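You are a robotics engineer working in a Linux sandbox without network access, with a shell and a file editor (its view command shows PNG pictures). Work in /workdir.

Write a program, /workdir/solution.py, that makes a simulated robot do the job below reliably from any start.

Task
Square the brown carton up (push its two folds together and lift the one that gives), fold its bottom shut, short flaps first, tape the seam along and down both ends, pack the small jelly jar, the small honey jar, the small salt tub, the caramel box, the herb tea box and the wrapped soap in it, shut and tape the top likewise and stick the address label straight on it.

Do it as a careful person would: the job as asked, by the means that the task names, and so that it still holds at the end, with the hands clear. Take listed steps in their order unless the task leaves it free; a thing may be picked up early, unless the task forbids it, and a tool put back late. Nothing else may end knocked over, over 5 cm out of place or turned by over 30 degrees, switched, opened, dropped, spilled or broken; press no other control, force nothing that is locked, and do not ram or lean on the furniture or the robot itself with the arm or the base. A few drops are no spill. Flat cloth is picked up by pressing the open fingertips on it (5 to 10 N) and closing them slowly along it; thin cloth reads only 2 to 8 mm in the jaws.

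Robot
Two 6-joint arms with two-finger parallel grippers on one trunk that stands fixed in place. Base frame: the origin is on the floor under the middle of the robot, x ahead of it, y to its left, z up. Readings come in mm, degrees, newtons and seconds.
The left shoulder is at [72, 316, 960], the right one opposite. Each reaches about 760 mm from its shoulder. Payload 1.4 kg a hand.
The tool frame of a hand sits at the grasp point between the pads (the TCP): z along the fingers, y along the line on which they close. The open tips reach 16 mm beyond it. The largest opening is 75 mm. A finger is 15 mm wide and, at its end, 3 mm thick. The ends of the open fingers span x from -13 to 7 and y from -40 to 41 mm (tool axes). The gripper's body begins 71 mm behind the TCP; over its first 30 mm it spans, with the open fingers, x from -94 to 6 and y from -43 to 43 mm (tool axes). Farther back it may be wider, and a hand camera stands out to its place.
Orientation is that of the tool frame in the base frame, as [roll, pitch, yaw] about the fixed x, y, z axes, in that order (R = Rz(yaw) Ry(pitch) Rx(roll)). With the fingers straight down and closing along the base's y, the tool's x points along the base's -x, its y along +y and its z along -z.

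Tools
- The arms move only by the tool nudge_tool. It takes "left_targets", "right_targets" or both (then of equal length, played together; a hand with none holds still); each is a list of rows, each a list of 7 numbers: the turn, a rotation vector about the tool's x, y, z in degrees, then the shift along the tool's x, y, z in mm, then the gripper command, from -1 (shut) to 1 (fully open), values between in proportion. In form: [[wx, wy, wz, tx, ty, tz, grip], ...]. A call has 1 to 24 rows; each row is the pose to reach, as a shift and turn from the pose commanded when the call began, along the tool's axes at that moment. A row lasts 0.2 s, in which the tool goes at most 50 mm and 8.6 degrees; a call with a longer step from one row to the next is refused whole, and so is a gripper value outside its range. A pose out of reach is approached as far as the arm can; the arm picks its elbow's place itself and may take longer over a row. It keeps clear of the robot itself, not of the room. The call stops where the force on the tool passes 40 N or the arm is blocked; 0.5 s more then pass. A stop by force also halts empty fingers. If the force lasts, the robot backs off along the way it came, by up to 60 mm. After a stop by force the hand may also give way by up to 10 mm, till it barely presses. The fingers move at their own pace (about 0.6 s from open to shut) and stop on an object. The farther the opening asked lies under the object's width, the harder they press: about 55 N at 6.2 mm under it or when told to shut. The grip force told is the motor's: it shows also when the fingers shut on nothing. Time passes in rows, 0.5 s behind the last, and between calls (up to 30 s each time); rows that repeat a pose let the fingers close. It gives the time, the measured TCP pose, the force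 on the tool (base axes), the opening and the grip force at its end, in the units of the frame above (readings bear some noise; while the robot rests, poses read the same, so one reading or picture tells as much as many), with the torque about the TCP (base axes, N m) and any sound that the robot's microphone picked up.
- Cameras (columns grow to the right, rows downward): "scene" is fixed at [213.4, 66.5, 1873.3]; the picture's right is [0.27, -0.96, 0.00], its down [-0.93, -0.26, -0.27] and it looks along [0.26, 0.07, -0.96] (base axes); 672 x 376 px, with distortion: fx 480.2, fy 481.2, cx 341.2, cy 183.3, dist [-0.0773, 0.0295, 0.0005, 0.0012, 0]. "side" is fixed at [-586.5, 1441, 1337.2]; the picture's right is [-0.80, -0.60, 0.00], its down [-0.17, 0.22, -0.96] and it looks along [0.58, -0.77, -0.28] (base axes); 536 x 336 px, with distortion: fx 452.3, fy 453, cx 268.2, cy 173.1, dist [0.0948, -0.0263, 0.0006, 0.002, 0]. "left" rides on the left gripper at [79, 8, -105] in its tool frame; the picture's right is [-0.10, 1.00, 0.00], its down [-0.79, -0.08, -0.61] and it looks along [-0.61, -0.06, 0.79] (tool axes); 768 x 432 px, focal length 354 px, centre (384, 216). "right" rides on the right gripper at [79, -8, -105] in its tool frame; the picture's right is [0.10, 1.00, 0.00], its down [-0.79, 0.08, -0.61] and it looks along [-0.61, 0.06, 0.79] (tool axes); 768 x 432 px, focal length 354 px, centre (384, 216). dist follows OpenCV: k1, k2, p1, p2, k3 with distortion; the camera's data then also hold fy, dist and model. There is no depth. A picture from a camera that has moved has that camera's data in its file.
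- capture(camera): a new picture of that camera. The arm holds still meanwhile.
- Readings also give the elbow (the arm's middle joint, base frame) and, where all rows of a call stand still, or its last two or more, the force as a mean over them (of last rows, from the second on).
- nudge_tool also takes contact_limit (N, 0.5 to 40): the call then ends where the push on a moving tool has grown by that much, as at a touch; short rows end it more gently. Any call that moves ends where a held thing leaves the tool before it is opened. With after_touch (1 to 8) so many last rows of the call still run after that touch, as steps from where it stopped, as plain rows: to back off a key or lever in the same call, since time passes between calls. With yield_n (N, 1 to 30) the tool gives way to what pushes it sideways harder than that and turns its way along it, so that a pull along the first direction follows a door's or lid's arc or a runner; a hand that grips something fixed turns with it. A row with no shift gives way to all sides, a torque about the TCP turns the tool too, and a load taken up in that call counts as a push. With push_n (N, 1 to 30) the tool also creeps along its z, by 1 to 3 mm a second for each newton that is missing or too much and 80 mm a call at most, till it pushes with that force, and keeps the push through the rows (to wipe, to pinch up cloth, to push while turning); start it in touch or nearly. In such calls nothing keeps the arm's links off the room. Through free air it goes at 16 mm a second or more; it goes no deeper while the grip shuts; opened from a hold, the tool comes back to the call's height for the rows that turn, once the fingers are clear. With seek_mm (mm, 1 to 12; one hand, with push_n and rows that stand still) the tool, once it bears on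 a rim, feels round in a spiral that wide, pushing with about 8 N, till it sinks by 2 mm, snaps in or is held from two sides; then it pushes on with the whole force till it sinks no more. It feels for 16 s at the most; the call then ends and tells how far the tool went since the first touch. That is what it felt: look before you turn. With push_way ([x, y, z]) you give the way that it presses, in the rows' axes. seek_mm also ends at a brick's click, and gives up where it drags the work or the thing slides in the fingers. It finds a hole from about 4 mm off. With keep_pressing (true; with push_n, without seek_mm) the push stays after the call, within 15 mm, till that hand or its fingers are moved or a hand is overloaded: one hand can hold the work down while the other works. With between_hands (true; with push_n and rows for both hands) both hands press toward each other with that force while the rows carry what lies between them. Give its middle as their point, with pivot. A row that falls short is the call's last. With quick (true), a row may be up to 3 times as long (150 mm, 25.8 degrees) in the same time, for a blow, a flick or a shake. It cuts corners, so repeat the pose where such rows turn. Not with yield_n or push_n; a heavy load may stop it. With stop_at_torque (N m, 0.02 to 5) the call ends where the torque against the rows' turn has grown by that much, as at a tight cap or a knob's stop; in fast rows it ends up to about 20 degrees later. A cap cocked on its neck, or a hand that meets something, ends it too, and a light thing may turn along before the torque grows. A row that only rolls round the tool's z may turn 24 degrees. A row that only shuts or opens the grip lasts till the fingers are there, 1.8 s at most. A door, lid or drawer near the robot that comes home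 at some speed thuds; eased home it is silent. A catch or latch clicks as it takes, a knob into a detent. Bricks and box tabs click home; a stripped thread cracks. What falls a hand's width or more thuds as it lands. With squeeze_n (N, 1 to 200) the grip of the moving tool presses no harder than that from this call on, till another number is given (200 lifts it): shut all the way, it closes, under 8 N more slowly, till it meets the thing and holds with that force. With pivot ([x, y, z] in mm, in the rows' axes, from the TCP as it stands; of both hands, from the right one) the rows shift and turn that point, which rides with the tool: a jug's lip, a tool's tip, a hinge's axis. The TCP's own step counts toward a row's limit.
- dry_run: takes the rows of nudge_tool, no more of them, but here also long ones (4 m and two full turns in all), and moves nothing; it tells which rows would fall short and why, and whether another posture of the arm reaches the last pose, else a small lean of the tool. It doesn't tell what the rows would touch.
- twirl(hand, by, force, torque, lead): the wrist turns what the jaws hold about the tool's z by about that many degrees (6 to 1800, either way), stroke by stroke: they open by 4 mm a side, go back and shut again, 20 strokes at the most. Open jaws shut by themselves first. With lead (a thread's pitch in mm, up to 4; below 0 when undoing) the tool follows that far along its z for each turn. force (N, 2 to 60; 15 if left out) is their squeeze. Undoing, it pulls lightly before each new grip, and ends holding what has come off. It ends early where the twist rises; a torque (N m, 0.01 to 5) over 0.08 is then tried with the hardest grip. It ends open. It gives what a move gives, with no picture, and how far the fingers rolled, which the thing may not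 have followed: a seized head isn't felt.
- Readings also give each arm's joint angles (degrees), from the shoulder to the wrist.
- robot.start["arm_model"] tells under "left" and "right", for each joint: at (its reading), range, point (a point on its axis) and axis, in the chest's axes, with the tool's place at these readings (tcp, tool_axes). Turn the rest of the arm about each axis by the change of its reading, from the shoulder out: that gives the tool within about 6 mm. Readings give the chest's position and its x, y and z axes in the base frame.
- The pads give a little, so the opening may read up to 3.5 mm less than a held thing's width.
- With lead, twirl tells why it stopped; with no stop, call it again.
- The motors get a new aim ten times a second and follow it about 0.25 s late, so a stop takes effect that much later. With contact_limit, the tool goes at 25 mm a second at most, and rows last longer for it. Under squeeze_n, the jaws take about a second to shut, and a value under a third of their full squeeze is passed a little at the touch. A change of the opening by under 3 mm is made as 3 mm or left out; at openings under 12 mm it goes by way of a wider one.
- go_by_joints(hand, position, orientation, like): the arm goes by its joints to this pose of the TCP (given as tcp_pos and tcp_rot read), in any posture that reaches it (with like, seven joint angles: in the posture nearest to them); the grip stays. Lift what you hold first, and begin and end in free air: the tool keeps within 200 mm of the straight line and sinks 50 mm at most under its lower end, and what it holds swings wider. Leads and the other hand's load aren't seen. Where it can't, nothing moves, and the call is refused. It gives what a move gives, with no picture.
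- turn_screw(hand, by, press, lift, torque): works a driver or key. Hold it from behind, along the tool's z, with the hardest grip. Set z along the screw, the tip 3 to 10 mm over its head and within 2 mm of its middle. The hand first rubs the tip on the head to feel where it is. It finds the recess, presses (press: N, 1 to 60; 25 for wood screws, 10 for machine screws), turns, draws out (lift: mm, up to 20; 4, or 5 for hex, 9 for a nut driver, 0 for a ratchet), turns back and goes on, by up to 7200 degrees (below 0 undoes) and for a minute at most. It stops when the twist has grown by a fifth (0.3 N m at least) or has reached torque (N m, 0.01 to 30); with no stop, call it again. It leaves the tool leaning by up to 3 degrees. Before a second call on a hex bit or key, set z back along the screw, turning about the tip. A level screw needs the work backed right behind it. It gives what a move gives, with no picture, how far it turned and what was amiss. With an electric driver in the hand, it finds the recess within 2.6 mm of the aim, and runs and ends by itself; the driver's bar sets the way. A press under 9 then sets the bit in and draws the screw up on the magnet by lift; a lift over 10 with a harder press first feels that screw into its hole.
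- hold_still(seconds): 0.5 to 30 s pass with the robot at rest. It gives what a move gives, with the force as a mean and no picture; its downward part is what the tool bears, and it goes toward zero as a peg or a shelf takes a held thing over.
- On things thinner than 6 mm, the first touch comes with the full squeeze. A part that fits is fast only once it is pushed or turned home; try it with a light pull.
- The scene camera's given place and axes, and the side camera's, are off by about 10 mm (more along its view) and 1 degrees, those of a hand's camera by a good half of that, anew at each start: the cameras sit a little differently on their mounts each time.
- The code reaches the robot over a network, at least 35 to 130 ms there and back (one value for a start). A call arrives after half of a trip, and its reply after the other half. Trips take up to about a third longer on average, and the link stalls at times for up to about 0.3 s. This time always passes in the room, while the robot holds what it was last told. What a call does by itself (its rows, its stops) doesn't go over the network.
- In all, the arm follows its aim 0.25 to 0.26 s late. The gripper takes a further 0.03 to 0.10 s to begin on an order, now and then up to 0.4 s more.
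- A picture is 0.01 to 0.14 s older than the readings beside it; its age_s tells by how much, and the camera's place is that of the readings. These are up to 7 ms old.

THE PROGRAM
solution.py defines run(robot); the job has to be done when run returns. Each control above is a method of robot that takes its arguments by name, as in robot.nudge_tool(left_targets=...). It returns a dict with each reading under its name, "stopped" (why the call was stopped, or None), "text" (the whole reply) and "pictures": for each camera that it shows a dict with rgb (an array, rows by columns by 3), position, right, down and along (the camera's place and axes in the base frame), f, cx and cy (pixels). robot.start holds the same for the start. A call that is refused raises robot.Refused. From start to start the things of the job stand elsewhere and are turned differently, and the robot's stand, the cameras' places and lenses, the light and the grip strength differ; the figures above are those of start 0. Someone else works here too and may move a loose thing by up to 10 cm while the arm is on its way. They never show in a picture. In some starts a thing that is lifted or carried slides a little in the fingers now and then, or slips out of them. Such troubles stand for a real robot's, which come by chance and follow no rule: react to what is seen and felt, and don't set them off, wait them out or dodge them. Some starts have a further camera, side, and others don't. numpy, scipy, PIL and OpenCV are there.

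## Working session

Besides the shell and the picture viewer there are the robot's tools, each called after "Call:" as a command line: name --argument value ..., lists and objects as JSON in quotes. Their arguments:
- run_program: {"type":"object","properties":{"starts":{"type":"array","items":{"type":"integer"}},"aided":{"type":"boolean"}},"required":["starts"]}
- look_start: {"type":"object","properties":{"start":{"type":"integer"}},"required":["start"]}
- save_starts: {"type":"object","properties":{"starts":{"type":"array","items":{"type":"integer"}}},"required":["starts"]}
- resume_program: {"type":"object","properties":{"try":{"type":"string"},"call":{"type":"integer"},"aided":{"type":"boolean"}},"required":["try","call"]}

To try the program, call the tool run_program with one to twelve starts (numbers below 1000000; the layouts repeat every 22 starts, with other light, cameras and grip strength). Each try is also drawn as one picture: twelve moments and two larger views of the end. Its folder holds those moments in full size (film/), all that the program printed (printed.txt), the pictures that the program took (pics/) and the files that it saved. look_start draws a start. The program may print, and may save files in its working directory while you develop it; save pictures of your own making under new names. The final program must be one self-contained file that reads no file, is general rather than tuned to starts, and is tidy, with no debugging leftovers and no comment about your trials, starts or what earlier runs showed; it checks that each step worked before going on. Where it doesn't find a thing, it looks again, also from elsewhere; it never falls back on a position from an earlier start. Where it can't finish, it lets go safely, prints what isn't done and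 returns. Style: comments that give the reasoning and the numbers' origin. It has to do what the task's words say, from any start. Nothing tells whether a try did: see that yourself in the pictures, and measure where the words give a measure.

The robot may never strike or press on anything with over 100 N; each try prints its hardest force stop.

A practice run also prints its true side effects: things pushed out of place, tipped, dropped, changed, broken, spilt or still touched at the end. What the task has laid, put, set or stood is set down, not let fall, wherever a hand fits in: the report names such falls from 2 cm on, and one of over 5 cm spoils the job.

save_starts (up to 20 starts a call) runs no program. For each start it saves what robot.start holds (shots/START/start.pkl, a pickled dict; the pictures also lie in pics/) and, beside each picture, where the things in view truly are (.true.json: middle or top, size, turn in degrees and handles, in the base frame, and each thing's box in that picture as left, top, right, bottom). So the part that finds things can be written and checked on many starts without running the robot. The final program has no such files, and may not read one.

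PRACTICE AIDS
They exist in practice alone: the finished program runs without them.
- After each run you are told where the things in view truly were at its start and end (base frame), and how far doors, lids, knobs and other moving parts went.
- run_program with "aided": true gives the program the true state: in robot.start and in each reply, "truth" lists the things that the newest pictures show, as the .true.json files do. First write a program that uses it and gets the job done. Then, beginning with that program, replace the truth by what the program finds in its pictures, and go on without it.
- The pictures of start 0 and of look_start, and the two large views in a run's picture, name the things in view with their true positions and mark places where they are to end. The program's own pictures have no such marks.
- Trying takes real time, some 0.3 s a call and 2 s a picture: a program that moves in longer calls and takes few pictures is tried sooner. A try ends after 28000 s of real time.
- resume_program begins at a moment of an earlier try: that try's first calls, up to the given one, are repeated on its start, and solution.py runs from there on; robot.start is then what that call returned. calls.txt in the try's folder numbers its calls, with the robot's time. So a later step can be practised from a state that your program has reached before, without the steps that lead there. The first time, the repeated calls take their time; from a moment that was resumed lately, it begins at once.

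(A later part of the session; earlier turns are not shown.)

```bash
cd /workdir; wc -l src/*.py dev/*.py; cat build.py; cat dev/hooks.py; cat dev/m.py; cat dev/x.py; cat dev/lg.sh
```

```text
   212 src/a_geom.py
   332 src/b_arm.py
   308 src/c_see.py
   312 src/d_things.py
   112 src/e_survey.py
   110 src/f_carry.py
   242 src/g_open.py
   226 src/h_fold.py
   247 src/i_tape.py
    64 src/j_turn.py
   121 src/k_pack.py
    67 src/l_label.py
    36 dev/cal1.py
    25 dev/cal2.py
    21 dev/cam.py
   152 dev/core.py
    43 dev/design.py
    45 dev/ex.py
    47 dev/fl2.py
    48 dev/fl3.py
    47 dev/fl4.py
    98 dev/flaps.py
    58 dev/fold.py
   129 dev/hooks.py
    15 dev/id1.py
    18 dev/id2.py
     8 dev/id3.py
   140 dev/job.py
    49 dev/kin.py
    28 dev/lay.py
   106 dev/lib.py
    18 dev/m.py
    83 dev/off.py
    90 dev/opt.py
    46 dev/path.py
    49 dev/pnp1.py
    23 dev/s1.py
    13 dev/s2.py
    19 dev/sil.py
    15 dev/sv.py
    15 dev/t1.py
     7 dev/t2.py
    15 dev/t3.py
    23 dev/t4.py
    20 dev/tips.py
    40 dev/tp.py
    19 dev/vw.py
     4 dev/x.py
  3965 total
"""build.py [dev main file]: solution.py = src/*.py (+ dev hooks + main)"""
import glob,sys
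s='\n\n\n'.join(open(f).read().strip() for f in sorted(glob.glob('/workdir/src/*.py')))+'\n'
if sys.argv[1:]: s+='\n\n'+open('/workdir/dev/hooks.py').read()+'\n'+open(sys.argv[1]).read()
compile(s,'solution.py','exec'); open('/workdir/solution.py','w').write(s); print(s.count('\n'),'lines')
import dis,builtins,types,os
os.chdir('/tmp'); G={'__name__':'x'}; code=compile(s,'solution.py','exec'); exec(code,G)
def scan(c):
    for i in dis.get_instructions(c):
        if i.opname=='LOAD_GLOBAL' and i.argval not in G and not hasattr(builtins,i.argval): print('UNDEFINED',i.argval,'in',c.co_name)
    for k in c.co_consts:
        if isinstance(k,types.CodeType): scan(k)
scan(code)
# ---------------- dev hooks (never in the final file) ----------------
import pickle,glob,sys,time,os,json,traceback
np.set_printoptions(precision=1,suppress=True,linewidth=200)
_log=open('log.txt','w',buffering=1) if os.path.basename(os.getcwd())[:3].isdigit() else sys.stdout
def LOG(*a): print(*a,file=_log)
DEV={'n':0,'truth':{},'tn':{},'pics':[]}
_call=Bot.call
def _c(self,name,**kw):
    r=_call(self,name,**kw); DEV['n']+=1
    if name=='capture':
        for t in r.get('truth',[]): DEV['truth'][t['name']]=t; DEV['tn'][t['name']]=DEV['n']
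        DEV['pics'].append(dict(n=DEV['n'],cam=kw['camera'],pic={k:v for k,v in r['pictures'][kw['camera']].items() if k!='rgb'},r=dict({k:v for k,v in self.reading.items() if k not in('pictures','text','arm_model')},truth=r.get('truth',[])),
            arms={a.name:{k:(np.copy(getattr(a,k)) if k in('lag','error') else getattr(a,k)) for k in('lag','error','load','push','held')} for a in self.arms},scene_error=self.scene_error.copy(),stage=DEV.get('stage'),things=[(type(t).__name__,t.name,getattr(t,'state',None),None if t.x is None else np.copy(t.x)) for t in self.things]))
    if name=='go_by_joints': a=getattr(self,kw['hand']); LOG('      anchored',((a.joints()-a.goal)/STICTION).round(1),round(r['clock']))
    ex=[l for l in r['text'].split('\n') if any(w in l for w in('heard','leant','out of reach','slip','left the'))]
    if r.get('stopped') or ex and (DEV.get('rolllog') or not ex[0].endswith('heard: rip')): LOG('   !',DEV['n'],r.get('stopped') or '',' '.join(ex).replace('out of reach, approached as far as the arm can','')[:150])
    return r
Bot.call=_c
def _who():
    f=sys._getframe(2); o=[]
    while f and len(o)<2:
        if f.f_code.co_name not in('move','move_both','creep','play','_p','<listcomp>','<dictcomp>','<lambda>'): o.append(f'{f.f_code.co_name}')
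        f=f.f_back
    return '<'.join(o)
_play=Bot.play
QUIET=('guide','swing','pinch')
def _p(self,plans,**kw):
    clear={a:self.clearance(a,np.array([r[0] for r in pl]),(pl[-1][1]+1)*37.5,self.room+[b for t in self.things if t.x is not None and t.name in('instruction board','label') for b in t.blocks()],True).min() for a,pl in plans.items()}
    ok=_play(self,plans,**kw)
    if _who().startswith('go<'):
        for a in plans:
            d=(a.joints()-a.goal)/STICTION
            if abs(d).max()>2.5: LOG('      dq',d.round(1))
    if _who().split('<')[0] not in QUIET: LOG(f"#{DEV['n']} t{self.reading['clock']:.0f} {_who()}",*[f"| {a.name[0]} {a.at(TIP).round().astype(int)} e{(a.pose()[0]-a.aim[0]).round().astype(int)} f{a.felt(a.push[1] if a.push is not None else TIP).round(1)} g{a.gap:.0f}"+(f' CLEAR{clear[a]:.0f}' if clear[a]<5 else '') for a in plans])
    elif DEV.get('rolllog',0):
        R=self.right; M=rot(Z,self.carton.x[2]); LOG('   r',DEV['n'],roller(self).round(),'e',((R.at(ROLLER_IN_HAND)-R.aim[0]-R.aim[1]@ROLLER_IN_HAND)@M).round(),'p',(R.pushing@M).round(),'L',((self.left.at(TIP)-self.carton.top)@M).round())
    return ok
Bot.play=_p
NAMES={'herb tea box':'herb tea box','jelly jar':'small jelly jar','salt tub':'small salt tub','caramel box':'caramel box','honey jar':'small honey jar','soap':'wrapped soap','label':'address label','tape gun':'red tape gun'}
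def err(t,T):
    u=T.get(NAMES.get(t.name))
    if t.name=='flat carton' and 'brown carton' in T: u=T['brown carton']; return t.x-np.r_[(V(*u['centre'])+toward(u['yaw'])*75)[:2],u['yaw']]
    if u is None or t.x is None: return None
    if t.name=='tape gun': return np.r_[t.x[:2]-u['handles'][0][:2],wrap(t.x[2]-u['yaw'])]
    if t.name=='label': return np.r_[t.x[:2]-u['centre'][:2],wrap(t.x[2]-u['yaw']-90)]
    return np.r_[t.x[:2]-u['centre'][:2],0 if t.round else wrap(t.x[2]-u['yaw'],90 if 'tea' in t.name else 180)]
def ctruth(fresh=3):
    T={k:t for k,t in DEV['truth'].items() if DEV['tn'][k]>DEV['n']-fresh}; o=''
    for k in ('brown carton','brown carton inside'):
        if k in T: t=T[k]; o+=f" {k[6:7]}{k[13:15]} {[int(v) for v in t.get('centre',t.get('top'))]} yaw {t.get('yaw')} tilt {t.get('tilt')};"
    for k,t in sorted(T.items(),key=lambda kt:kt[0].split()[::-1]):
        if 'now' in t: o+=' '+''.join(w[0] for w in k.split()[2:4])+f"={t['now']:.0f}"
    return o
def st(bot,cam='scene'): bot.call('capture',camera=cam); LOG('      TRUE',ctruth(1))
def save(bot,name):
    robot,bot.robot,r=bot.robot,None,bot.reading; bot.reading=None
    pickle.dump((DEV['n'],r['clock'],r['left_tcp_pos'],r['right_tcp_pos'],DEV['truth']),open(f'ck_{name}.key','wb'))
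    arms=[{k:v for k,v in a.__dict__.items() if k!='bot'} for a in bot.arms]
    def flat(v):
        if isinstance(v,Thing): return ('THING',id(v),type(v).__name__,{k:(('FN',x.__name__) if callable(x) else x) for k,x in v.__dict__.items()})
        if isinstance(v,Arm): return ('ARM',v.name)
        return [flat(x) for x in v] if isinstance(v,list) else v
    pickle.dump((arms,{k:flat(v) for k,v in bot.__dict__.items() if k not in('left','right','arms','robot','reading')}),open(f'ck_{name}.pkl','wb'))
    bot.robot,bot.reading=robot,r; LOG(f'CKPT {name} call {DEV["n"]} t {r["clock"]:.0f}')
def load(bot,f):
    arms,rest_=pickle.load(open(f,'rb')); made={}
    for a,d in zip(bot.arms,arms): a.__dict__.update(d)
    def un(v):
        if isinstance(v,tuple) and len(v) and isinstance(v[0],str):
            if v[0]=='FN': return globals()[v[1]]
            if v[0]=='ARM': return getattr(bot,v[1])
            if v[0]=='THING':
                if v[1] not in made: t=made[v[1]]=object.__new__(globals()[v[2]]); t.__dict__.update({k:un(x) for k,x in v[3].items()})
                return made[v[1]]
        return [un(x) for x in v] if isinstance(v,list) else v
    bot.__dict__.update({k:un(v) for k,v in rest_.items()})
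    if not bot.greys: bot.greys={k:[V(95,90,86)] for k in('left','right','scene')}
def restore(bot):
    r=bot.reading
    if r['clock']<1: return None
    for f in sorted(sorted(glob.glob('/workdir/runs/*/ck_*.key'))[::-1],key=lambda f:round(abs(pickle.load(open(f,'rb'))[1]-r['clock']),1)):
        n,c,l,rr,T=pickle.load(open(f,'rb'))
        if abs(c-r['clock'])<1.5 and norm(V(*l)-r['left_tcp_pos'])<1 and norm(V(*rr)-r['right_tcp_pos'])<1:
            load(bot,f[:-3]+'pkl'); DEV['n']=n; DEV['truth']=T; DEV['tn']={k:-99 for k in T}; LOG('restored',f); return os.path.basename(f)[3:-4]
    raise Exception('no checkpoint')
def stages(robot,steps):
    bot=Bot(robot); at=restore(bot)
    try:
        for name,f in steps:
            if at and name!=at: continue
            at=None; DEV['stage']=name; save(bot,name); f(bot)
        save(bot,'end'); print('DONE',round(bot.reading['clock']))
    except Exception as e:
        LOG('FAILED',DEV['stage'],traceback.format_exc()[-900:] if not isinstance(e,Failed) else e); print('FAILED',DEV['stage'],repr(e)[:200])
    pickle.dump(DEV['pics'],open('pics.pkl','wb'))
def report(bot):
    for t in bot.things:
        e=err(t,DEV['truth']); LOG('   ',t.name,None if t.x is None else t.x.round(),'err',e,round(t.support,2),t.found)

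_follow=follow
def follow(bot,thing,*cams):
    t0=time.process_time(); d=_follow(bot,thing,*cams)
    LOG(f'    saw {thing.name} {thing.x.round()} moved {d:.0f} sup {thing.support:.2f}/{thing.found} sc {getattr(thing,'score',0):.2f} cpu {time.process_time()-t0:.1f} err',err(thing,DEV['truth']),ctruth(len(cams)) if isinstance(thing,Carton) else ''); return d
def s_survey(bot):
    survey(bot,look_round(bot)); report(bot); LOG('fence',bot.fence,'edge',bot.edge,bot.scene_error)
def gt(bot):
    bot.call('capture',camera='scene'); g=DEV['truth'].get('red tape gun'); c=bot.carton; _,a,n,_=c.placed(c.x); M=np.c_[a,n,Z]
    LOG('      roller',((bot.right.at(ROLLER_IN_HAND)-c.top)@M).round(),'f',(bot.right.felt(ROLLER_IN_HAND)@M).round(),'gun',groller(g,c,M) if DEV['tn'].get('red tape gun')==DEV['n'] else '',ctruth(1).split('cin')[-1][:62])

def groller(g,c,M):
    h=V(*g['handles'][0]); d=unit(V(*g['centre'])-h); w=unit(np.cross(d@M*V(1,0,1)@M.T,Z)); w=M[:,1]*1.0
    u=rot(w,11)@d; v=rot(w,-90)@u
    return 'true',((h+235*u-33*v-c.top)@M).round().tolist(),g['tilt']

def tt(bot,step):
    if not DEV.get('turnlog'): return
    L,R=bot.arms; m=local(bot.carton.x,V(step[0],0,step[1])); M=rot(Z,bot.carton.x[2])
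    bot.call('capture',camera='scene'); T=DEV['truth']; t=T.get('brown carton',{}); u=T.get('brown carton inside',{}); d=(V(*u['top'])-V(*t['centre']))@M
    LOG([int(v) for v in step],'L',((L.at(TIP)-m)@M).round(),'R',((R.at(PAD)-m)@M).round(),'wall',((V(*t['centre'])-m)@M).round() if DEV['tn']['brown carton']==DEV['n'] else '',round(np.degrees(np.arctan2(d[0],d[2]))) if DEV['tn']['brown carton inside']==DEV['n'] else '')

def it(bot):
    if not hasattr(bot.robot,'capture'): return
    bot.call('capture',camera='scene'); T=DEV['truth']; u=T.get('brown carton inside'); M=rot(Z,bot.carton.x[2])
    LOG('      ITEMS cin',u['top'],*[f"{k[:5]}{((V(*t['centre'])-u['top'])@M).round().astype(int)} t{t.get('tilt')}" for k,n in NAMES.items() for t in [T.get(n)] if t and DEV['tn'][n]==DEV['n'] and norm(V(*t['centre'])-u['top'])<170])

def lt(bot,*cams):
    if not hasattr(bot.robot,'capture'): return
    for c in cams or ('scene',): bot.call('capture',camera=c)
    T=DEV['truth']; t=T['address label']; c=bot.carton; M=rot(Z,c.x[2]); LOG('      LABEL',DEV['n']-DEV['tn']['address label'],t['centre'],((V(*t['centre'])-c.top)@M).round(),round(wrap(t['yaw']+90-T.get('brown carton',{'yaw':0})['yaw'],180)),t['tilt'],t['foot_top_z'],bot.heard); bot.heard=''
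def s_room(bot):
    choose_places(bot); LOG('places',bot.flat_place,bot.places); make_room(bot)
def s_stand(bot):
    stand(bot,bot.left,bot.places.get('bottom',bot.places.get('on flaps')),'on flaps')
def s_twist(bot):
    twist_left(bot); follow(bot,bot.carton,None)
def s_long(bot):
    fold_long(bot); watch(bot,*bot.arms); follow(bot,bot.carton,None,*bot.arms)
def s_putgun(bot):
    put_gun(bot); watch(bot,*bot.arms); follow(bot,bot.carton,None,*bot.arms)
def s_turn(bot):
    DEV['turnlog']=1; bot.places.setdefault('packing',V(450,10,-33)); tip_over(bot)
def s_tnear(bot):
    DEV['rolllog']=1; tape_near(bot); DEV['rolllog']=0
def s_slide(bot):
    slide(bot,bot.places.get('top',V(505,-35,-31)))
STEPS=[('survey',s_survey),('room',s_room),('drag',drag),('open',open_tube),('stand',s_stand),('fold',fold_far),('near',fold_near),('twist',s_twist),('long',s_long),('gun',take_gun),('tape',tape),('tnear',s_tnear),('putgun',s_putgun),('turn',s_turn),('right',set_upright),('pack',pack),('end',lambda b:None),('slide',s_slide),('fold2',fold_far),('near2',fold_near),('twist2',s_twist),('long2',s_long),('gun2',lambda b:(shove(b,b.places.get('top',V(505,-35,-31))),take_gun(b))),('tape2',tape),('tnear2',s_tnear),('putgun2',s_putgun)]
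def run(robot): stages(robot,STEPS)
def ex(bot):
    DEV['leans']=(40,); bot.heard=''; bot.side=take_label(bot)
STEPS=[('end',ex),('lay',lambda b:lay_label(b,b.side))]
def run(robot): stages(robot,STEPS)
#!/bin/bash
# newest log(s), shortened: lg.sh [run] [from-pattern]
r=${1:--}; [ "$r" = - ] && r=$(ls /workdir/runs | tail -1 | cut -c1-3)
for f in /workdir/runs/${r}*/log.txt; do echo "== $f"; sed -n "/${2:-.}/,\$p" $f | sed -E 's/\[ +/[/g; s/ +/ /g; s/\. / /g; s/\.\]/]/g; s/ sc 0.00//; s/ err None//; s/ cpu [0-9.]+//; s/ c \[[^;]*;//; s/ tilt None//; s/<[a-z_]+//' | cut -c1-200; done
```

```bash
cd /workdir; cat src/a_geom.py src/b_arm.py
```

```text
import re

import cv2
import numpy as np
from scipy.spatial.transform import Rotation

# =====================================================================================
# Geometry. Lengths are in mm, angles in degrees, forces in N, all in the base frame.
# =====================================================================================
X, Y, Z = np.eye(3)
LEVEL = np.array([1.0, 1.0, 0.0])
TABLE = 720.0  # height of the packing table


class Failed(Exception):
    """A step could not be done or did not take."""


def V(*a):
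    return np.array(a, float)


def norm(v):
    return np.linalg.norm(v, axis=-1)


def unit(v):
    return np.asarray(v, float) / norm(v)[..., None]


def cosd(a):
    return np.cos(np.radians(a))


def sind(a):
    return np.sin(np.radians(a))


def wrap(a, period=360):
    return (a + period / 2) % period - period / 2


def heading(v):
    return np.degrees(np.arctan2(v[..., 1], v[..., 0]))


def toward(az):
    return np.stack([cosd(az), sind(az), 0 * np.asarray(az, float)], -1)


def rv(x):
    return Rotation.from_rotvec(np.radians(x)).as_matrix()


def rot(axis, deg):
    return rv(unit(axis) * deg)


def rotvec(R):
    return np.degrees(Rotation.from_matrix(R).as_rotvec())


def frame(z, y):
    """Tool axes with the fingers along z, closing as nearly along y as can be."""
    z = unit(z)
    y = unit(y - z * (y @ z))
    return np.c_[np.cross(y, z), y, z]


def tool(fwd=0, side=0, spin=0, yaw=0):
    """Fingers down, spun about themselves, then tips leant left, then ahead, then all yawed."""
    return rot(Z, yaw) @ rot(Y, -fwd) @ rot(X, side) @ rot(Z, spin) @ frame(-Z, Y)


def leaning(tilt, az, camera):
    """Fingers `tilt` off the vertical with their tips toward heading az, the camera toward the other heading."""
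    z = toward(az) * sind(tilt) - Z * cosd(tilt)
    return frame(z, np.cross(z, toward(camera) + Z * (toward(camera) @ z) / cosd(tilt)))


def block(middle, half, axes=np.eye(3)):
    return np.asarray(middle, float), np.asarray(half, float), axes


def block_distance(points, box):
    d = abs((points - box[0]) @ box[2]) - box[1]
    return norm(np.maximum(d, 0)) + np.minimum(d.max(-1), 0)


def distance(points, blocks):
    return np.min([block_distance(points, box) for box in blocks], 0)


def corners(box):
    signs = np.array([(i, j, k) for i in (-1, 1) for j in (-1, 1) for k in (-1, 1)])
    return box[0] + (signs * box[1]) @ box[2].T


def drum(middle, radius, z0, z1):
    ring = toward(np.arange(0, 360, 18)) * radius + middle * LEVEL
    return np.r_[ring + Z * z0, ring + Z * z1]


# =====================================================================================
# The arms. Link lengths and joint ranges are those of robot.start["arm_model"].
# `side` is -1 for the left arm and +1 for the right one, which is its mirror image.
# =====================================================================================
SHOULDER, UPPER, FORE, WRIST, FORE_BEND = 20.0, 264.0, 252.2, 74.0, 13.77
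TCP = V(44, 0, 166.3)  # from the wrist's centre, in tool axes
Q_LO, Q_HI = V(-148, -88, 2, -88, 2, -118), V(173, 118, 175, 88, 178, 118)
TIP = V(-3, 0, 16)  # the end of the shut fingers


def base(side):
    return V(60, -300 * side, 960)


def forward(side, q):
    """TCP, tool axes and the skeleton for joint angles q[..., 6]."""
    u = toward(side * q[..., 0])
    n = np.cross(Z, u)

    def ray(elevation):
        return cosd(elevation)[..., None] * u + sind(elevation)[..., None] * Z

    e = 90 - q[..., 1]
    S = base(side) + SHOULDER * u
    E = S + UPPER * ray(e)
    P = E + FORE * ray(e - q[..., 2] + FORE_BEND)
    d = ray(e - q[..., 2] - q[..., 3])
    W = P + WRIST * d
    x5 = np.cross(n, d)
    a5, a6 = side * (q[..., 4:5] - 90), side * q[..., 5:6]
    y5, z = n * cosd(a5) + d * sind(a5), d * cosd(a5) - n * sind(a5)
    R = np.stack([x5 * cosd(a6) + y5 * sind(a6), y5 * cosd(a6) - x5 * sind(a6), z], -1)
    return W + R @ TCP, R, (S, E, P, W, n, x5)


def inverse(side, p, R):
    """Joint angles (elbow up) and their margin to the nearest limit, below 0 if out of reach."""
    def dot(a, b):
        return (a * b).sum(-1)

    w = p - R @ TCP - base(side)
    az = heading(w)
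    u = toward(az)
    n, z = np.cross(Z, u), R[..., 2]
    e = np.degrees(np.arctan2(z[..., 2], dot(z, u)))
    e = np.where(e > 90, e - 360, e)
    d = cosd(e)[..., None] * u + sind(e)[..., None] * Z
    x5 = np.cross(n, d)
    a5 = np.degrees(np.arctan2(-dot(n, z), dot(d, z)))
    a6 = np.degrees(np.arctan2(-dot(x5, R[..., 1]), dot(x5, R[..., 0])))
    r, h = dot(w, u) - SHOULDER - WRIST * cosd(e), w[..., 2] - WRIST * sind(e)
    span = np.hypot(r, h)
    bend = np.degrees(np.arccos(np.clip((span ** 2 - UPPER ** 2 - FORE ** 2) / (2 * UPPER * FORE), -1, 1)))
    e1 = np.degrees(np.arctan2(h, r) + np.arctan2(FORE * sind(bend), UPPER + FORE * cosd(bend)))
    q = np.stack([side * az, 90 - e1, bend + FORE_BEND, wrap(e1 - bend - FORE_BEND - e),
                  90 + side * a5, side * a6], -1)
    # A nearly straight elbow may flip over, so the last 20 degrees count as out of reach.
    elbow = bend - 20 - np.maximum(0, span - UPPER - FORE)
    return q, np.minimum(np.minimum(q - Q_LO, Q_HI - q).min(-1), elbow)


def joint_axes(side, q):
    p, R, (S, E, P, W, n, x5) = forward(side, q)
    return np.array([side * Z, n, n, n, side * x5, side * R[:, 2]]), np.array([base(side), S, E, P, W, W]), p, R


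def lever(side, q, point):
    """Joint torques (N m) per newton at a point given in tool axes: 6 x 3."""
    axes, origins, p, R = joint_axes(side, q)
    return np.cross(axes, (p + R @ point - origins) / 1000)


def own_weight(side, q):
    """Joint torques from the links' weight. The masses are rough: only the pattern matters."""
    axes, o, _, R = joint_axes(side, q)
    torque = np.zeros(6)
    for kg, middle, k in ((1.2, (o[1] + o[2]) / 2, 2), (1.0, (o[2] + o[3]) / 2, 3),
                          (0.5, (o[3] + o[4]) / 2, 4), (0.8, o[4] + R @ V(10, 0, 60), 6)):
        torque[:k] += np.cross(axes[:k], (middle - o[:k]) / 1000) @ (-9.81 * kg * Z)
    return torque


FINGER_ENDS = [0, 1, 2, 9, 10, 11]  # the balls of hand_balls that are meant to touch things
HAND_BALLS = 24


def hand_balls(side, gap):
    """Balls (x, y, z, radius) that cover the fingers, their flared roots, the body and the camera."""
    g, balls = gap / 2, []
    for k in (1, -1):
        balls += [(-3, k * (g + 2), 10, 5), (-5, k * (g + 4), -3, 8), (-8, k * (g + 7), -20, 12),
                  (-25, k * (g + 8), -35, 13), (-8, k * (g + 12), -47, 15), (-42, k * (g + 12), -54, 15),
                  (-76, k * (g + 12), -56, 15), (-14, k * 25, -72, 20), (-74, k * 25, -72, 20)]
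    balls += [(-44, 0, -100, 32), (-44, 0, -135, 32), (-44, 0, -166, 34),
              (82, -8 * side, -108, 20), (10, 0, -135, 8), (45, 0, -128, 8)]
    return np.array(balls, float)


def arm_balls(side, q, gap, held=None):
    """Middles and radii of balls that cover the hand, the links and what the hand holds."""
    p, R, (S, E, P, W, _, x5) = forward(side, q)
    own = hand_balls(side, gap) if held is None else np.r_[hand_balls(side, gap), held]
    links = [W - 70 * x5, (W + P) / 2 - 30 * x5] + [P + (E - P) * t for t in (0, .2, .4, .6, .8, 1)] \
        + [E + (S - E) * t for t in (.2, .4, .6)]
    middles = np.concatenate([p[..., None, :] + np.einsum('...ij,kj->...ki', R, own[:, :3]),
                              np.stack(links, -2)], -2)
    return middles, np.r_[own[:, 3], 40, 38, 38, 36, 36, 36, 42, 52, 42, 36, 36]


# =====================================================================================
# Driving the arms. The joints are springs around their command, so a push is made by
# commanding the deflection that it needs, and is felt as the deflection that is left.
# =====================================================================================
STIFFNESS = V(80, 80, 80, 10, 10, 10)  # N m per radian
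STICTION = V(.25, .6, .55, .42, .42, .42)  # degrees that a joint stops short of its command
PLAY = V(.1, .07, .03, .05, .06, .06)  # degrees that a link trails its motor

# An arm's error against its readings: joint offsets, flex (degrees per N m), the shift and
# the tilt of its foot, the shift and the turn of its camera. Usual values and their spread:
OFFSET, FLEX, FOOT, TILT, CAM_SHIFT, CAM_TURN = (slice(0, 6), slice(6, 12), slice(12, 15), slice(15, 17),
                                                 slice(17, 20), slice(20, 23))
USUAL_ERROR = np.r_[0, -.5, .5, 0, 0, 0, [.08] * 3, [.65] * 3, 0, 0, 1, 0, -.8, [0] * 6]
ERROR_SPREAD = np.r_[.8, 1, 1, 2.3, 2, 2, [.04] * 3, [.3] * 3, 3, 3, 2, .3, .3, [5] * 3, [.5] * 3]


def opening(mm):
    """The gripper command for this gap."""
    return mm / 37.5 - 1


class Arm:
    def __init__(self, bot, name):
        self.bot, self.name, self.side = bot, name, -1 if name == 'left' else 1
        self.usual, self.spread = USUAL_ERROR.copy(), ERROR_SPREAD.copy()
        self.error = self.usual.copy()
        # The readings are true to some mm with the hand upright over the middle of its work.
        self.home_q = inverse(self.side, V(450, -200 * self.side, 780), tool())[0]
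        self.home_torque = own_weight(self.side, self.home_q)
        self.load = None  # the weight in hand (N) and its middle in tool axes
        self.held = None  # balls that cover the thing in hand
        self.grip, self.push, self.lag = 1.0, None, np.zeros(6)
        self.recalibrate()
        self.resync()

    @property
    def gap(self):
        return self.bot.reading[self.name + '_finger_gap']

    @property
    def pushing(self):
        return 0 * X if self.push is None else self.push[0]

    def joints(self):
        """The motors' angles, from the pose reading, which has the finer steps."""
        r = self.bot.reading
        R = Rotation.from_euler('xyz', r[self.name + '_tcp_rot'], degrees=True).as_matrix()
        return inverse(self.side, V(*r[self.name + '_tcp_pos']), R)[0]

    def foot(self, error):
        """The tilt and the shift that take the ideal arm to the real one."""
        T = rv(np.r_[error[TILT], 0])
        bent = self.home_q + error[OFFSET] + error[FLEX] * self.home_torque
        return T, forward(self.side, self.home_q)[0] + error[FOOT] - T @ forward(self.side, bent)[0]

    def recalibrate(self):
        self.tilt, self.shift = self.foot(self.error)
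        self.bias = self.error[OFFSET] + self.error[FLEX] * self.home_torque

    def resync(self):
        """After a stop, the controller's command is where the arm stands, give or take the friction."""
        q = self.joints()
        self.push, self.trim, self.lag, self.adrift = None, 0 * X, np.zeros(6), True
        self.command, self.goal, self.aim = q + self.deflection(q, None), q, self.pose()

    def burden(self, q, push):
        """Joint torques from the load in hand and from the push (force, point) being made."""
        torque = np.zeros(6)
        if self.load:
            torque -= lever(self.side, q, self.load[1]) @ Z * self.load[0]
        if push is not None:
            torque -= lever(self.side, q, push[1]) @ push[0]
        return torque

    def deflection(self, q, push):
        return -np.degrees(self.burden(q, push) / STIFFNESS)

    def torque(self, q, push=None):
        return own_weight(self.side, q) + self.burden(q, push)

    def real(self, q, push=None):
        """The true pose at these motor angles."""
        p, R, _ = forward(self.side, q + self.error[OFFSET] + self.error[FLEX] * self.torque(q, push))
        return self.tilt @ p + self.shift, self.tilt @ R

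    def pose(self):
        return self.real(self.joints() - PLAY * self.lag / STICTION, self.push)

    def at(self, point):
        p, R = self.pose()
        return p + R @ point

    def reach(self, p, R):
        """Motor angles for true poses, without the change of flex, and their margin to the limits."""
        q, margin = inverse(self.side, (p - self.shift) @ self.tilt, self.tilt.T @ R)
        q = q - self.bias
        return q, np.minimum(margin, np.minimum(q - Q_LO, Q_HI - q).min(-1))

    def motors(self, p, R, push=None):
        q, margin = self.reach(p, R)
        return q - self.error[FLEX] * (self.torque(q, push) - self.home_torque), margin

    def reaching(self, R, *places, point=0 * X):
        """These tool axes, leant outward as little as gives the joints 6 degrees to spare at all the places."""
        axis = np.cross(places[0] - base(self.side), Z)
        return max((rot(axis, lean) @ R for lean in range(0, 50, 3)),
                   key=lambda A: min(6, *(self.reach(p - A @ point, A)[1] for p in places)))

    def balls(self, q=None, gap=None):
        q = self.goal if q is None else q
        middles, radii = arm_balls(self.side, q + self.bias, (self.grip + 1) * 37.5 if gap is None else gap, self.held)
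        return middles @ self.tilt.T + self.shift, radii

    def detours(self, q):
        """q itself, and postures near it with the hand drawn up, back or out."""
        p, R, _ = forward(self.side, q)
        out = unit((p - base(self.side)) * LEVEL)
        aside = np.cross(out, Z) * self.side
        found = [q]
        for d in (Z * 50, Z * 100, Z * 170, -R[:, 2] * 50, -R[:, 2] * 100, Z * 90 - out * 70, Z * 150 - out * 120,
                  Z * 110 + aside * 110):
            x = q
            for _ in range(4):  # damped least squares, in which a degree counts as 1.2 mm
                axes, origins, p1, R1 = joint_axes(self.side, x)
                M = np.c_[np.radians(np.cross(axes, p1 - origins)), axes * 1.2]
                x = x + np.linalg.solve(M @ M.T + 0.5 * np.eye(6), M @ np.r_[p + d - p1, rotvec(R @ R1.T) * 1.2])
                x = np.clip(x, np.maximum(Q_LO + 6, V(-180, -180, 40, -180, -180, -180)), Q_HI - 6)
            found.append(x)
        return np.array(found)

    def felt(self, point=TIP):
        """The force that the hand exerts at this point of the tool."""
        q = self.joints()
        torque = np.radians(self.command - q - self.deflection(q, None)) * STIFFNESS
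        trust = 1 / (np.radians(STICTION) * STIFFNESS)
        return np.linalg.lstsq(lever(self.side, q, point) * trust[:, None], torque * trust, rcond=None)[0]

    def steer(self, way, point=TIP, most=15, rows=1, rolling=False, slack=0):
        """Rows to a waypoint as a stiff arm would go: the push is put right by what it has lacked so far.

        When rolling, that is done only across the waypoint's own push. Friction leaves errors of some mm,
        which are not worth a hard push where the arm is stiff: hence the slack, in mm per N.
        """
        to, R, grip, force = way
        force = self.pushing - self.trim if force is None else force
        across = np.eye(3) - rolling * np.outer(force, force) / (force @ force + 1e-6)
        M = lever(self.side, self.joints(), point)
        give = 1000 * M.T @ (M / STIFFNESS[:, None]) + slack * np.eye(3)
        error = across @ (self.aim[0] + self.aim[1] @ point - self.at(point))
        push = force + across @ (self.trim + np.linalg.solve(give, error))
        push = push * min(1, most / (norm(push) + 1e-6))
        return [(*row[:4], push - force) for row in self.plan([(to, R, grip, push)], point, rows=rows)]

    def plan(self, ways, point=0 * X, step=44, turn=7.8, rows=None, by_joints=False):
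        """Rows along waypoints (where `point` of the tool goes, tool axes, grip, push there).

        What a waypoint leaves out, or gives as None, stays as it was.
        """
        (p0, R0), grip, push, out = self.aim, self.grip, self.push, []
        for way in ways:
            to, R, new_grip, force = (*way, None, None, None)[:4]
            R = R0 if R is None else R
            start = p0 + R0 @ point
            to = start if to is None else to
            p, spin = to - R @ point, rotvec(R0.T @ R)
            grip = grip if new_grip is None else new_grip
            before = 0 * X if push is None else push[0]
            push = push if force is None else (force, point if point.any() else TIP)
            (qa, _), (qb, margin) = self.motors(p0, R0), self.motors(p, R)
            if margin < -8:
                raise Failed(f'the {self.name} hand cannot reach {to.round()}')
            count = rows or max(1, int(np.ceil(max(norm(to - start) / step, norm(p - p0) / step, norm(spin) / turn,
                                                   abs(qb - qa).max() / turn * by_joints))))
            for t in np.arange(1, count + 1) / count:
                now = None if push is None else (before + (push[0] - before) * t, push[1])
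                Rt = R0 @ rv(spin * t)
                q = qa + (qb - qa) * t if by_joints else self.motors(start + (to - start) * t - Rt @ point, Rt, now)[0]
                out.append((q, grip, now, (p, R), 0 * X))
            p0, R0 = p, R
        return out


class Bot:
    def __init__(self, robot):
        self.robot, self.reading = robot, robot.start
        self.left, self.right = self.arms = Arm(self, 'left'), Arm(self, 'right')
        self.scene_error, self.greys = np.zeros(6), {}
        self.heard = ''
        # The plate that carries both shoulders; the controller refuses to come near it.
        self.room = [block((42, 0, 872), (140, 430, 38))]
        self.things = []

    def other(self, arm):
        return self.right if arm is self.left else self.left

    def call(self, name, **arguments):
        reply = getattr(self.robot, name)(**arguments)
        if 'left_tcp_pos' in reply:
            self.reading = reply
        self.heard += ' '.join(line for line in reply['text'].split('\n') if 'heard' in line)
        return reply

    def look(self, arm=None):
        """A new picture from this hand, or from the scene camera."""
        name = arm.name if arm else 'scene'
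        return View(self.call('capture', camera=name)['pictures'][name], self, arm)

    def play(self, plans, **options):
        """Plays the arms' rows together. Tells whether they ran to their end."""
        count = max(map(len, plans.values()))
        commands = {}
        for arm, plan in plans.items():
            commands[arm] = []
            for q, grip, push, aim, trim in plan + plan[-1:] * (count - len(plan)):
                arm.lag = np.clip(arm.lag + q - arm.goal, -STICTION, STICTION)
                command = np.clip(q + arm.deflection(q, push) + arm.lag * (1 + PLAY / STICTION), Q_LO + 1.5, Q_HI - 1.5)
                command[2] = max(command[2], FORE_BEND + 16)
                commands[arm].append((command, grip))
                arm.goal, arm.grip, arm.push, arm.aim, arm.trim = q, grip, push, aim, trim
        rows, last = {arm: [] for arm in plans}, {arm: arm.command for arm in plans}
        for i in range(count):
            parts = 1  # a row may go 50 mm and 8.6 degrees
            for arm in plans:
                p, R, _ = forward(arm.side, np.array([last[arm], commands[arm][i][0]]))
                parts = max(parts, int(np.ceil(max(norm(p[1] - p[0]) / 46, norm(rotvec(R[0].T @ R[1])) / 8))))
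            for arm in plans:
                q, grip = commands[arm][i]
                rows[arm] += [(last[arm] + (q - last[arm]) * j / parts, grip) for j in range(1, parts + 1)]
                last[arm] = q
        return all(self.send({arm: part[i:i + 24] for arm, part in rows.items()}, options)
                   for i in range(0, len(rows[arm]), 24))

    def send(self, rows, options):
        """One call of rows (joint command, grip). Where it ends early, the arms take up from where they are."""
        targets, paths = {}, {}
        for arm, part in rows.items():
            paths[arm] = np.array([arm.command] + [q for q, _ in part])
            p, R, _ = forward(arm.side, paths[arm])
            targets[arm.name + '_targets'] = np.c_[rotvec(R[0].T @ R[1:]), (p[1:] - p[0]) @ R[0], [g for _, g in part]].tolist()
            arm.command = paths[arm][-1]
        reply = self.call('nudge_tool', **targets, **options)
        short = {arm: re.search(r'row (\d+).*?short by ([\d.]+) mm', str(text)) for arm in rows
                 for key, text in reply.items() if key.startswith(arm.name) and 'out of reach' in key}
        if not reply['stopped'] and not short:
            return True
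        last = [int(match[1]) for match in short.values() if match and not reply['stopped']]
        for arm, path in paths.items():
            arm.resync()
            if last:  # the row that fell short was the last one, and its command stays
                before, after = path[min(last) - 1:min(last) + 1]
                step = norm(forward(arm.side, after)[0] - forward(arm.side, before)[0])
                arm.command = after + (before - after) * min(1, float(short[arm][2]) / (step + 0.1) if short.get(arm) else 0)
        return False

    def anchor(self, arm):
        """Rows are relative, and a stop leaves their origin in doubt. A move by joints is absolute and settles it."""
        p, R, _ = forward(arm.side, arm.command)
        try:
            self.call('go_by_joints', hand=arm.name, position=p.tolist(), like=list(self.reading[arm.name + '_joint angles']),
                      orientation=Rotation.from_matrix(R).as_euler('xyz', degrees=True).tolist())
            arm.adrift = False
        except self.robot.Refused:
            pass

    def move(self, arm, to=None, R=None, grip=None, force=None, **how):
        return self.play({arm: arm.plan([(to, R, grip, force)], **how)})

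    def move_both(self, left, right, **how):
        """Both hands go to their waypoints in step."""
        ways = dict(zip(self.arms, (left, right)))
        how.setdefault('rows', max(len(arm.plan([way], **how)) for arm, way in ways.items()))
        return self.play({arm: arm.plan([way], **how) for arm, way in ways.items()})

    def creep(self, arm, ways, point=TIP, answer=None, **how):
        """Steers through waypoints, one call each. answer(push) gives the other arm's rows."""
        for way in ways:
            rows = arm.steer(way, point, **how)
            self.play({arm: rows, self.other(arm): answer(rows[-1][2][0])} if answer else {arm: rows})

    def obstacles(self, *spared):
        return self.room + [b for t in self.things if t not in spared and t.x is not None for b in t.blocks()]

    def clearance(self, arm, q, gap, blocks, touching=False, other=None):
        """How near the arm comes to anything at q[..., 6]. The finger ends may be meant to touch."""
        middles, radii = arm.balls(q, gap)
        d = middles[..., 2] - TABLE
        for box in blocks:
            d = np.minimum(d, block_distance(middles, box))
        if touching:
            d[..., FINGER_ENDS] = 99
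        for middle, radius in zip(*(other or self.other(arm).balls())):
            d = np.minimum(d, norm(middles - middle) - radius - 10)
        return (d - radii).min(-1)

    def rate(self, arm, tcps, Rs, gap, blocks, room=20, touching=True, other=None, weight=1):
        """Merit of hand poses [choice, step]: their clearance up to `room` mm and their margin up to 15 degrees."""
        q, margin = arm.reach(tcps, np.broadcast_to(Rs, tcps.shape + (3,)))
        merit = np.minimum(margin.min(-1), 15) - 100 * (margin.min(-1) < 2)
        within = merit > -50
        merit[within] += weight * np.minimum(self.clearance(arm, q[within], gap, blocks, touching, other).min(-1), room)
        return merit

    def route(self, arm, to, R, grip=None, point=0 * X, spared=()):
        """Rows to a pose, by way of the two detours that keep best clear of everything (30 mm if they can)."""
        grip = arm.grip if grip is None else grip
        gap, blocks = (max(grip, arm.grip) + 1) * 37.5, self.obstacles(*spared)
        goal, margin = arm.reach(to - R @ point, R)
        if margin < -5:
            raise Failed(f'the {arm.name} hand cannot reach {to.round()}')

        def cost(qa, qb, count):
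            q = qa[..., None, :] + (qb - qa)[..., None, :] * np.linspace(0, 1, count)[:, None]
            p, Rs, _ = forward(arm.side, q)
            turn = np.arccos(np.clip(((Rs[..., 1:, :, :] * Rs[..., :-1, :, :]).sum((-1, -2)) - 1) / 2, -1, 1))
            rows = np.maximum(norm(np.diff(p, axis=-2)) / 44, np.degrees(turn) / 7.8).sum(-1)
            near = np.maximum(0, 30 - self.clearance(arm, q, gap, blocks))
            return rows * (1 + (near ** 2 / 60 + 3 * np.maximum(0, near - 24)).mean(-1)) + 0.3 * (rows > 0.01)

        outs, ins = arm.detours(arm.reach(*arm.aim)[0]), arm.detours(goal)
        total = cost(outs[0], outs, 5)[:, None] + cost(outs[:, None], ins[None], 12) + cost(ins, goal, 5)
        i, j = np.unravel_index(total.argmin(), total.shape)
        ways = [arm.real(q) for q in [outs[i]] * bool(i) + [ins[j]] * bool(j)] + [(to - R @ point, R)]
        return arm.plan([(*way, grip, 0 * X) for way in ways], by_joints=True)

    def go(self, arm, to, R, grip=None, **how):
        """Goes to a pose in free air."""
        for _ in range(3):
            if self.play({arm: self.route(arm, to, R, grip, **how)}):
                if arm.adrift:
                    self.anchor(arm)
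                return
        raise Failed(f'the {arm.name} arm was stopped on its way')
```

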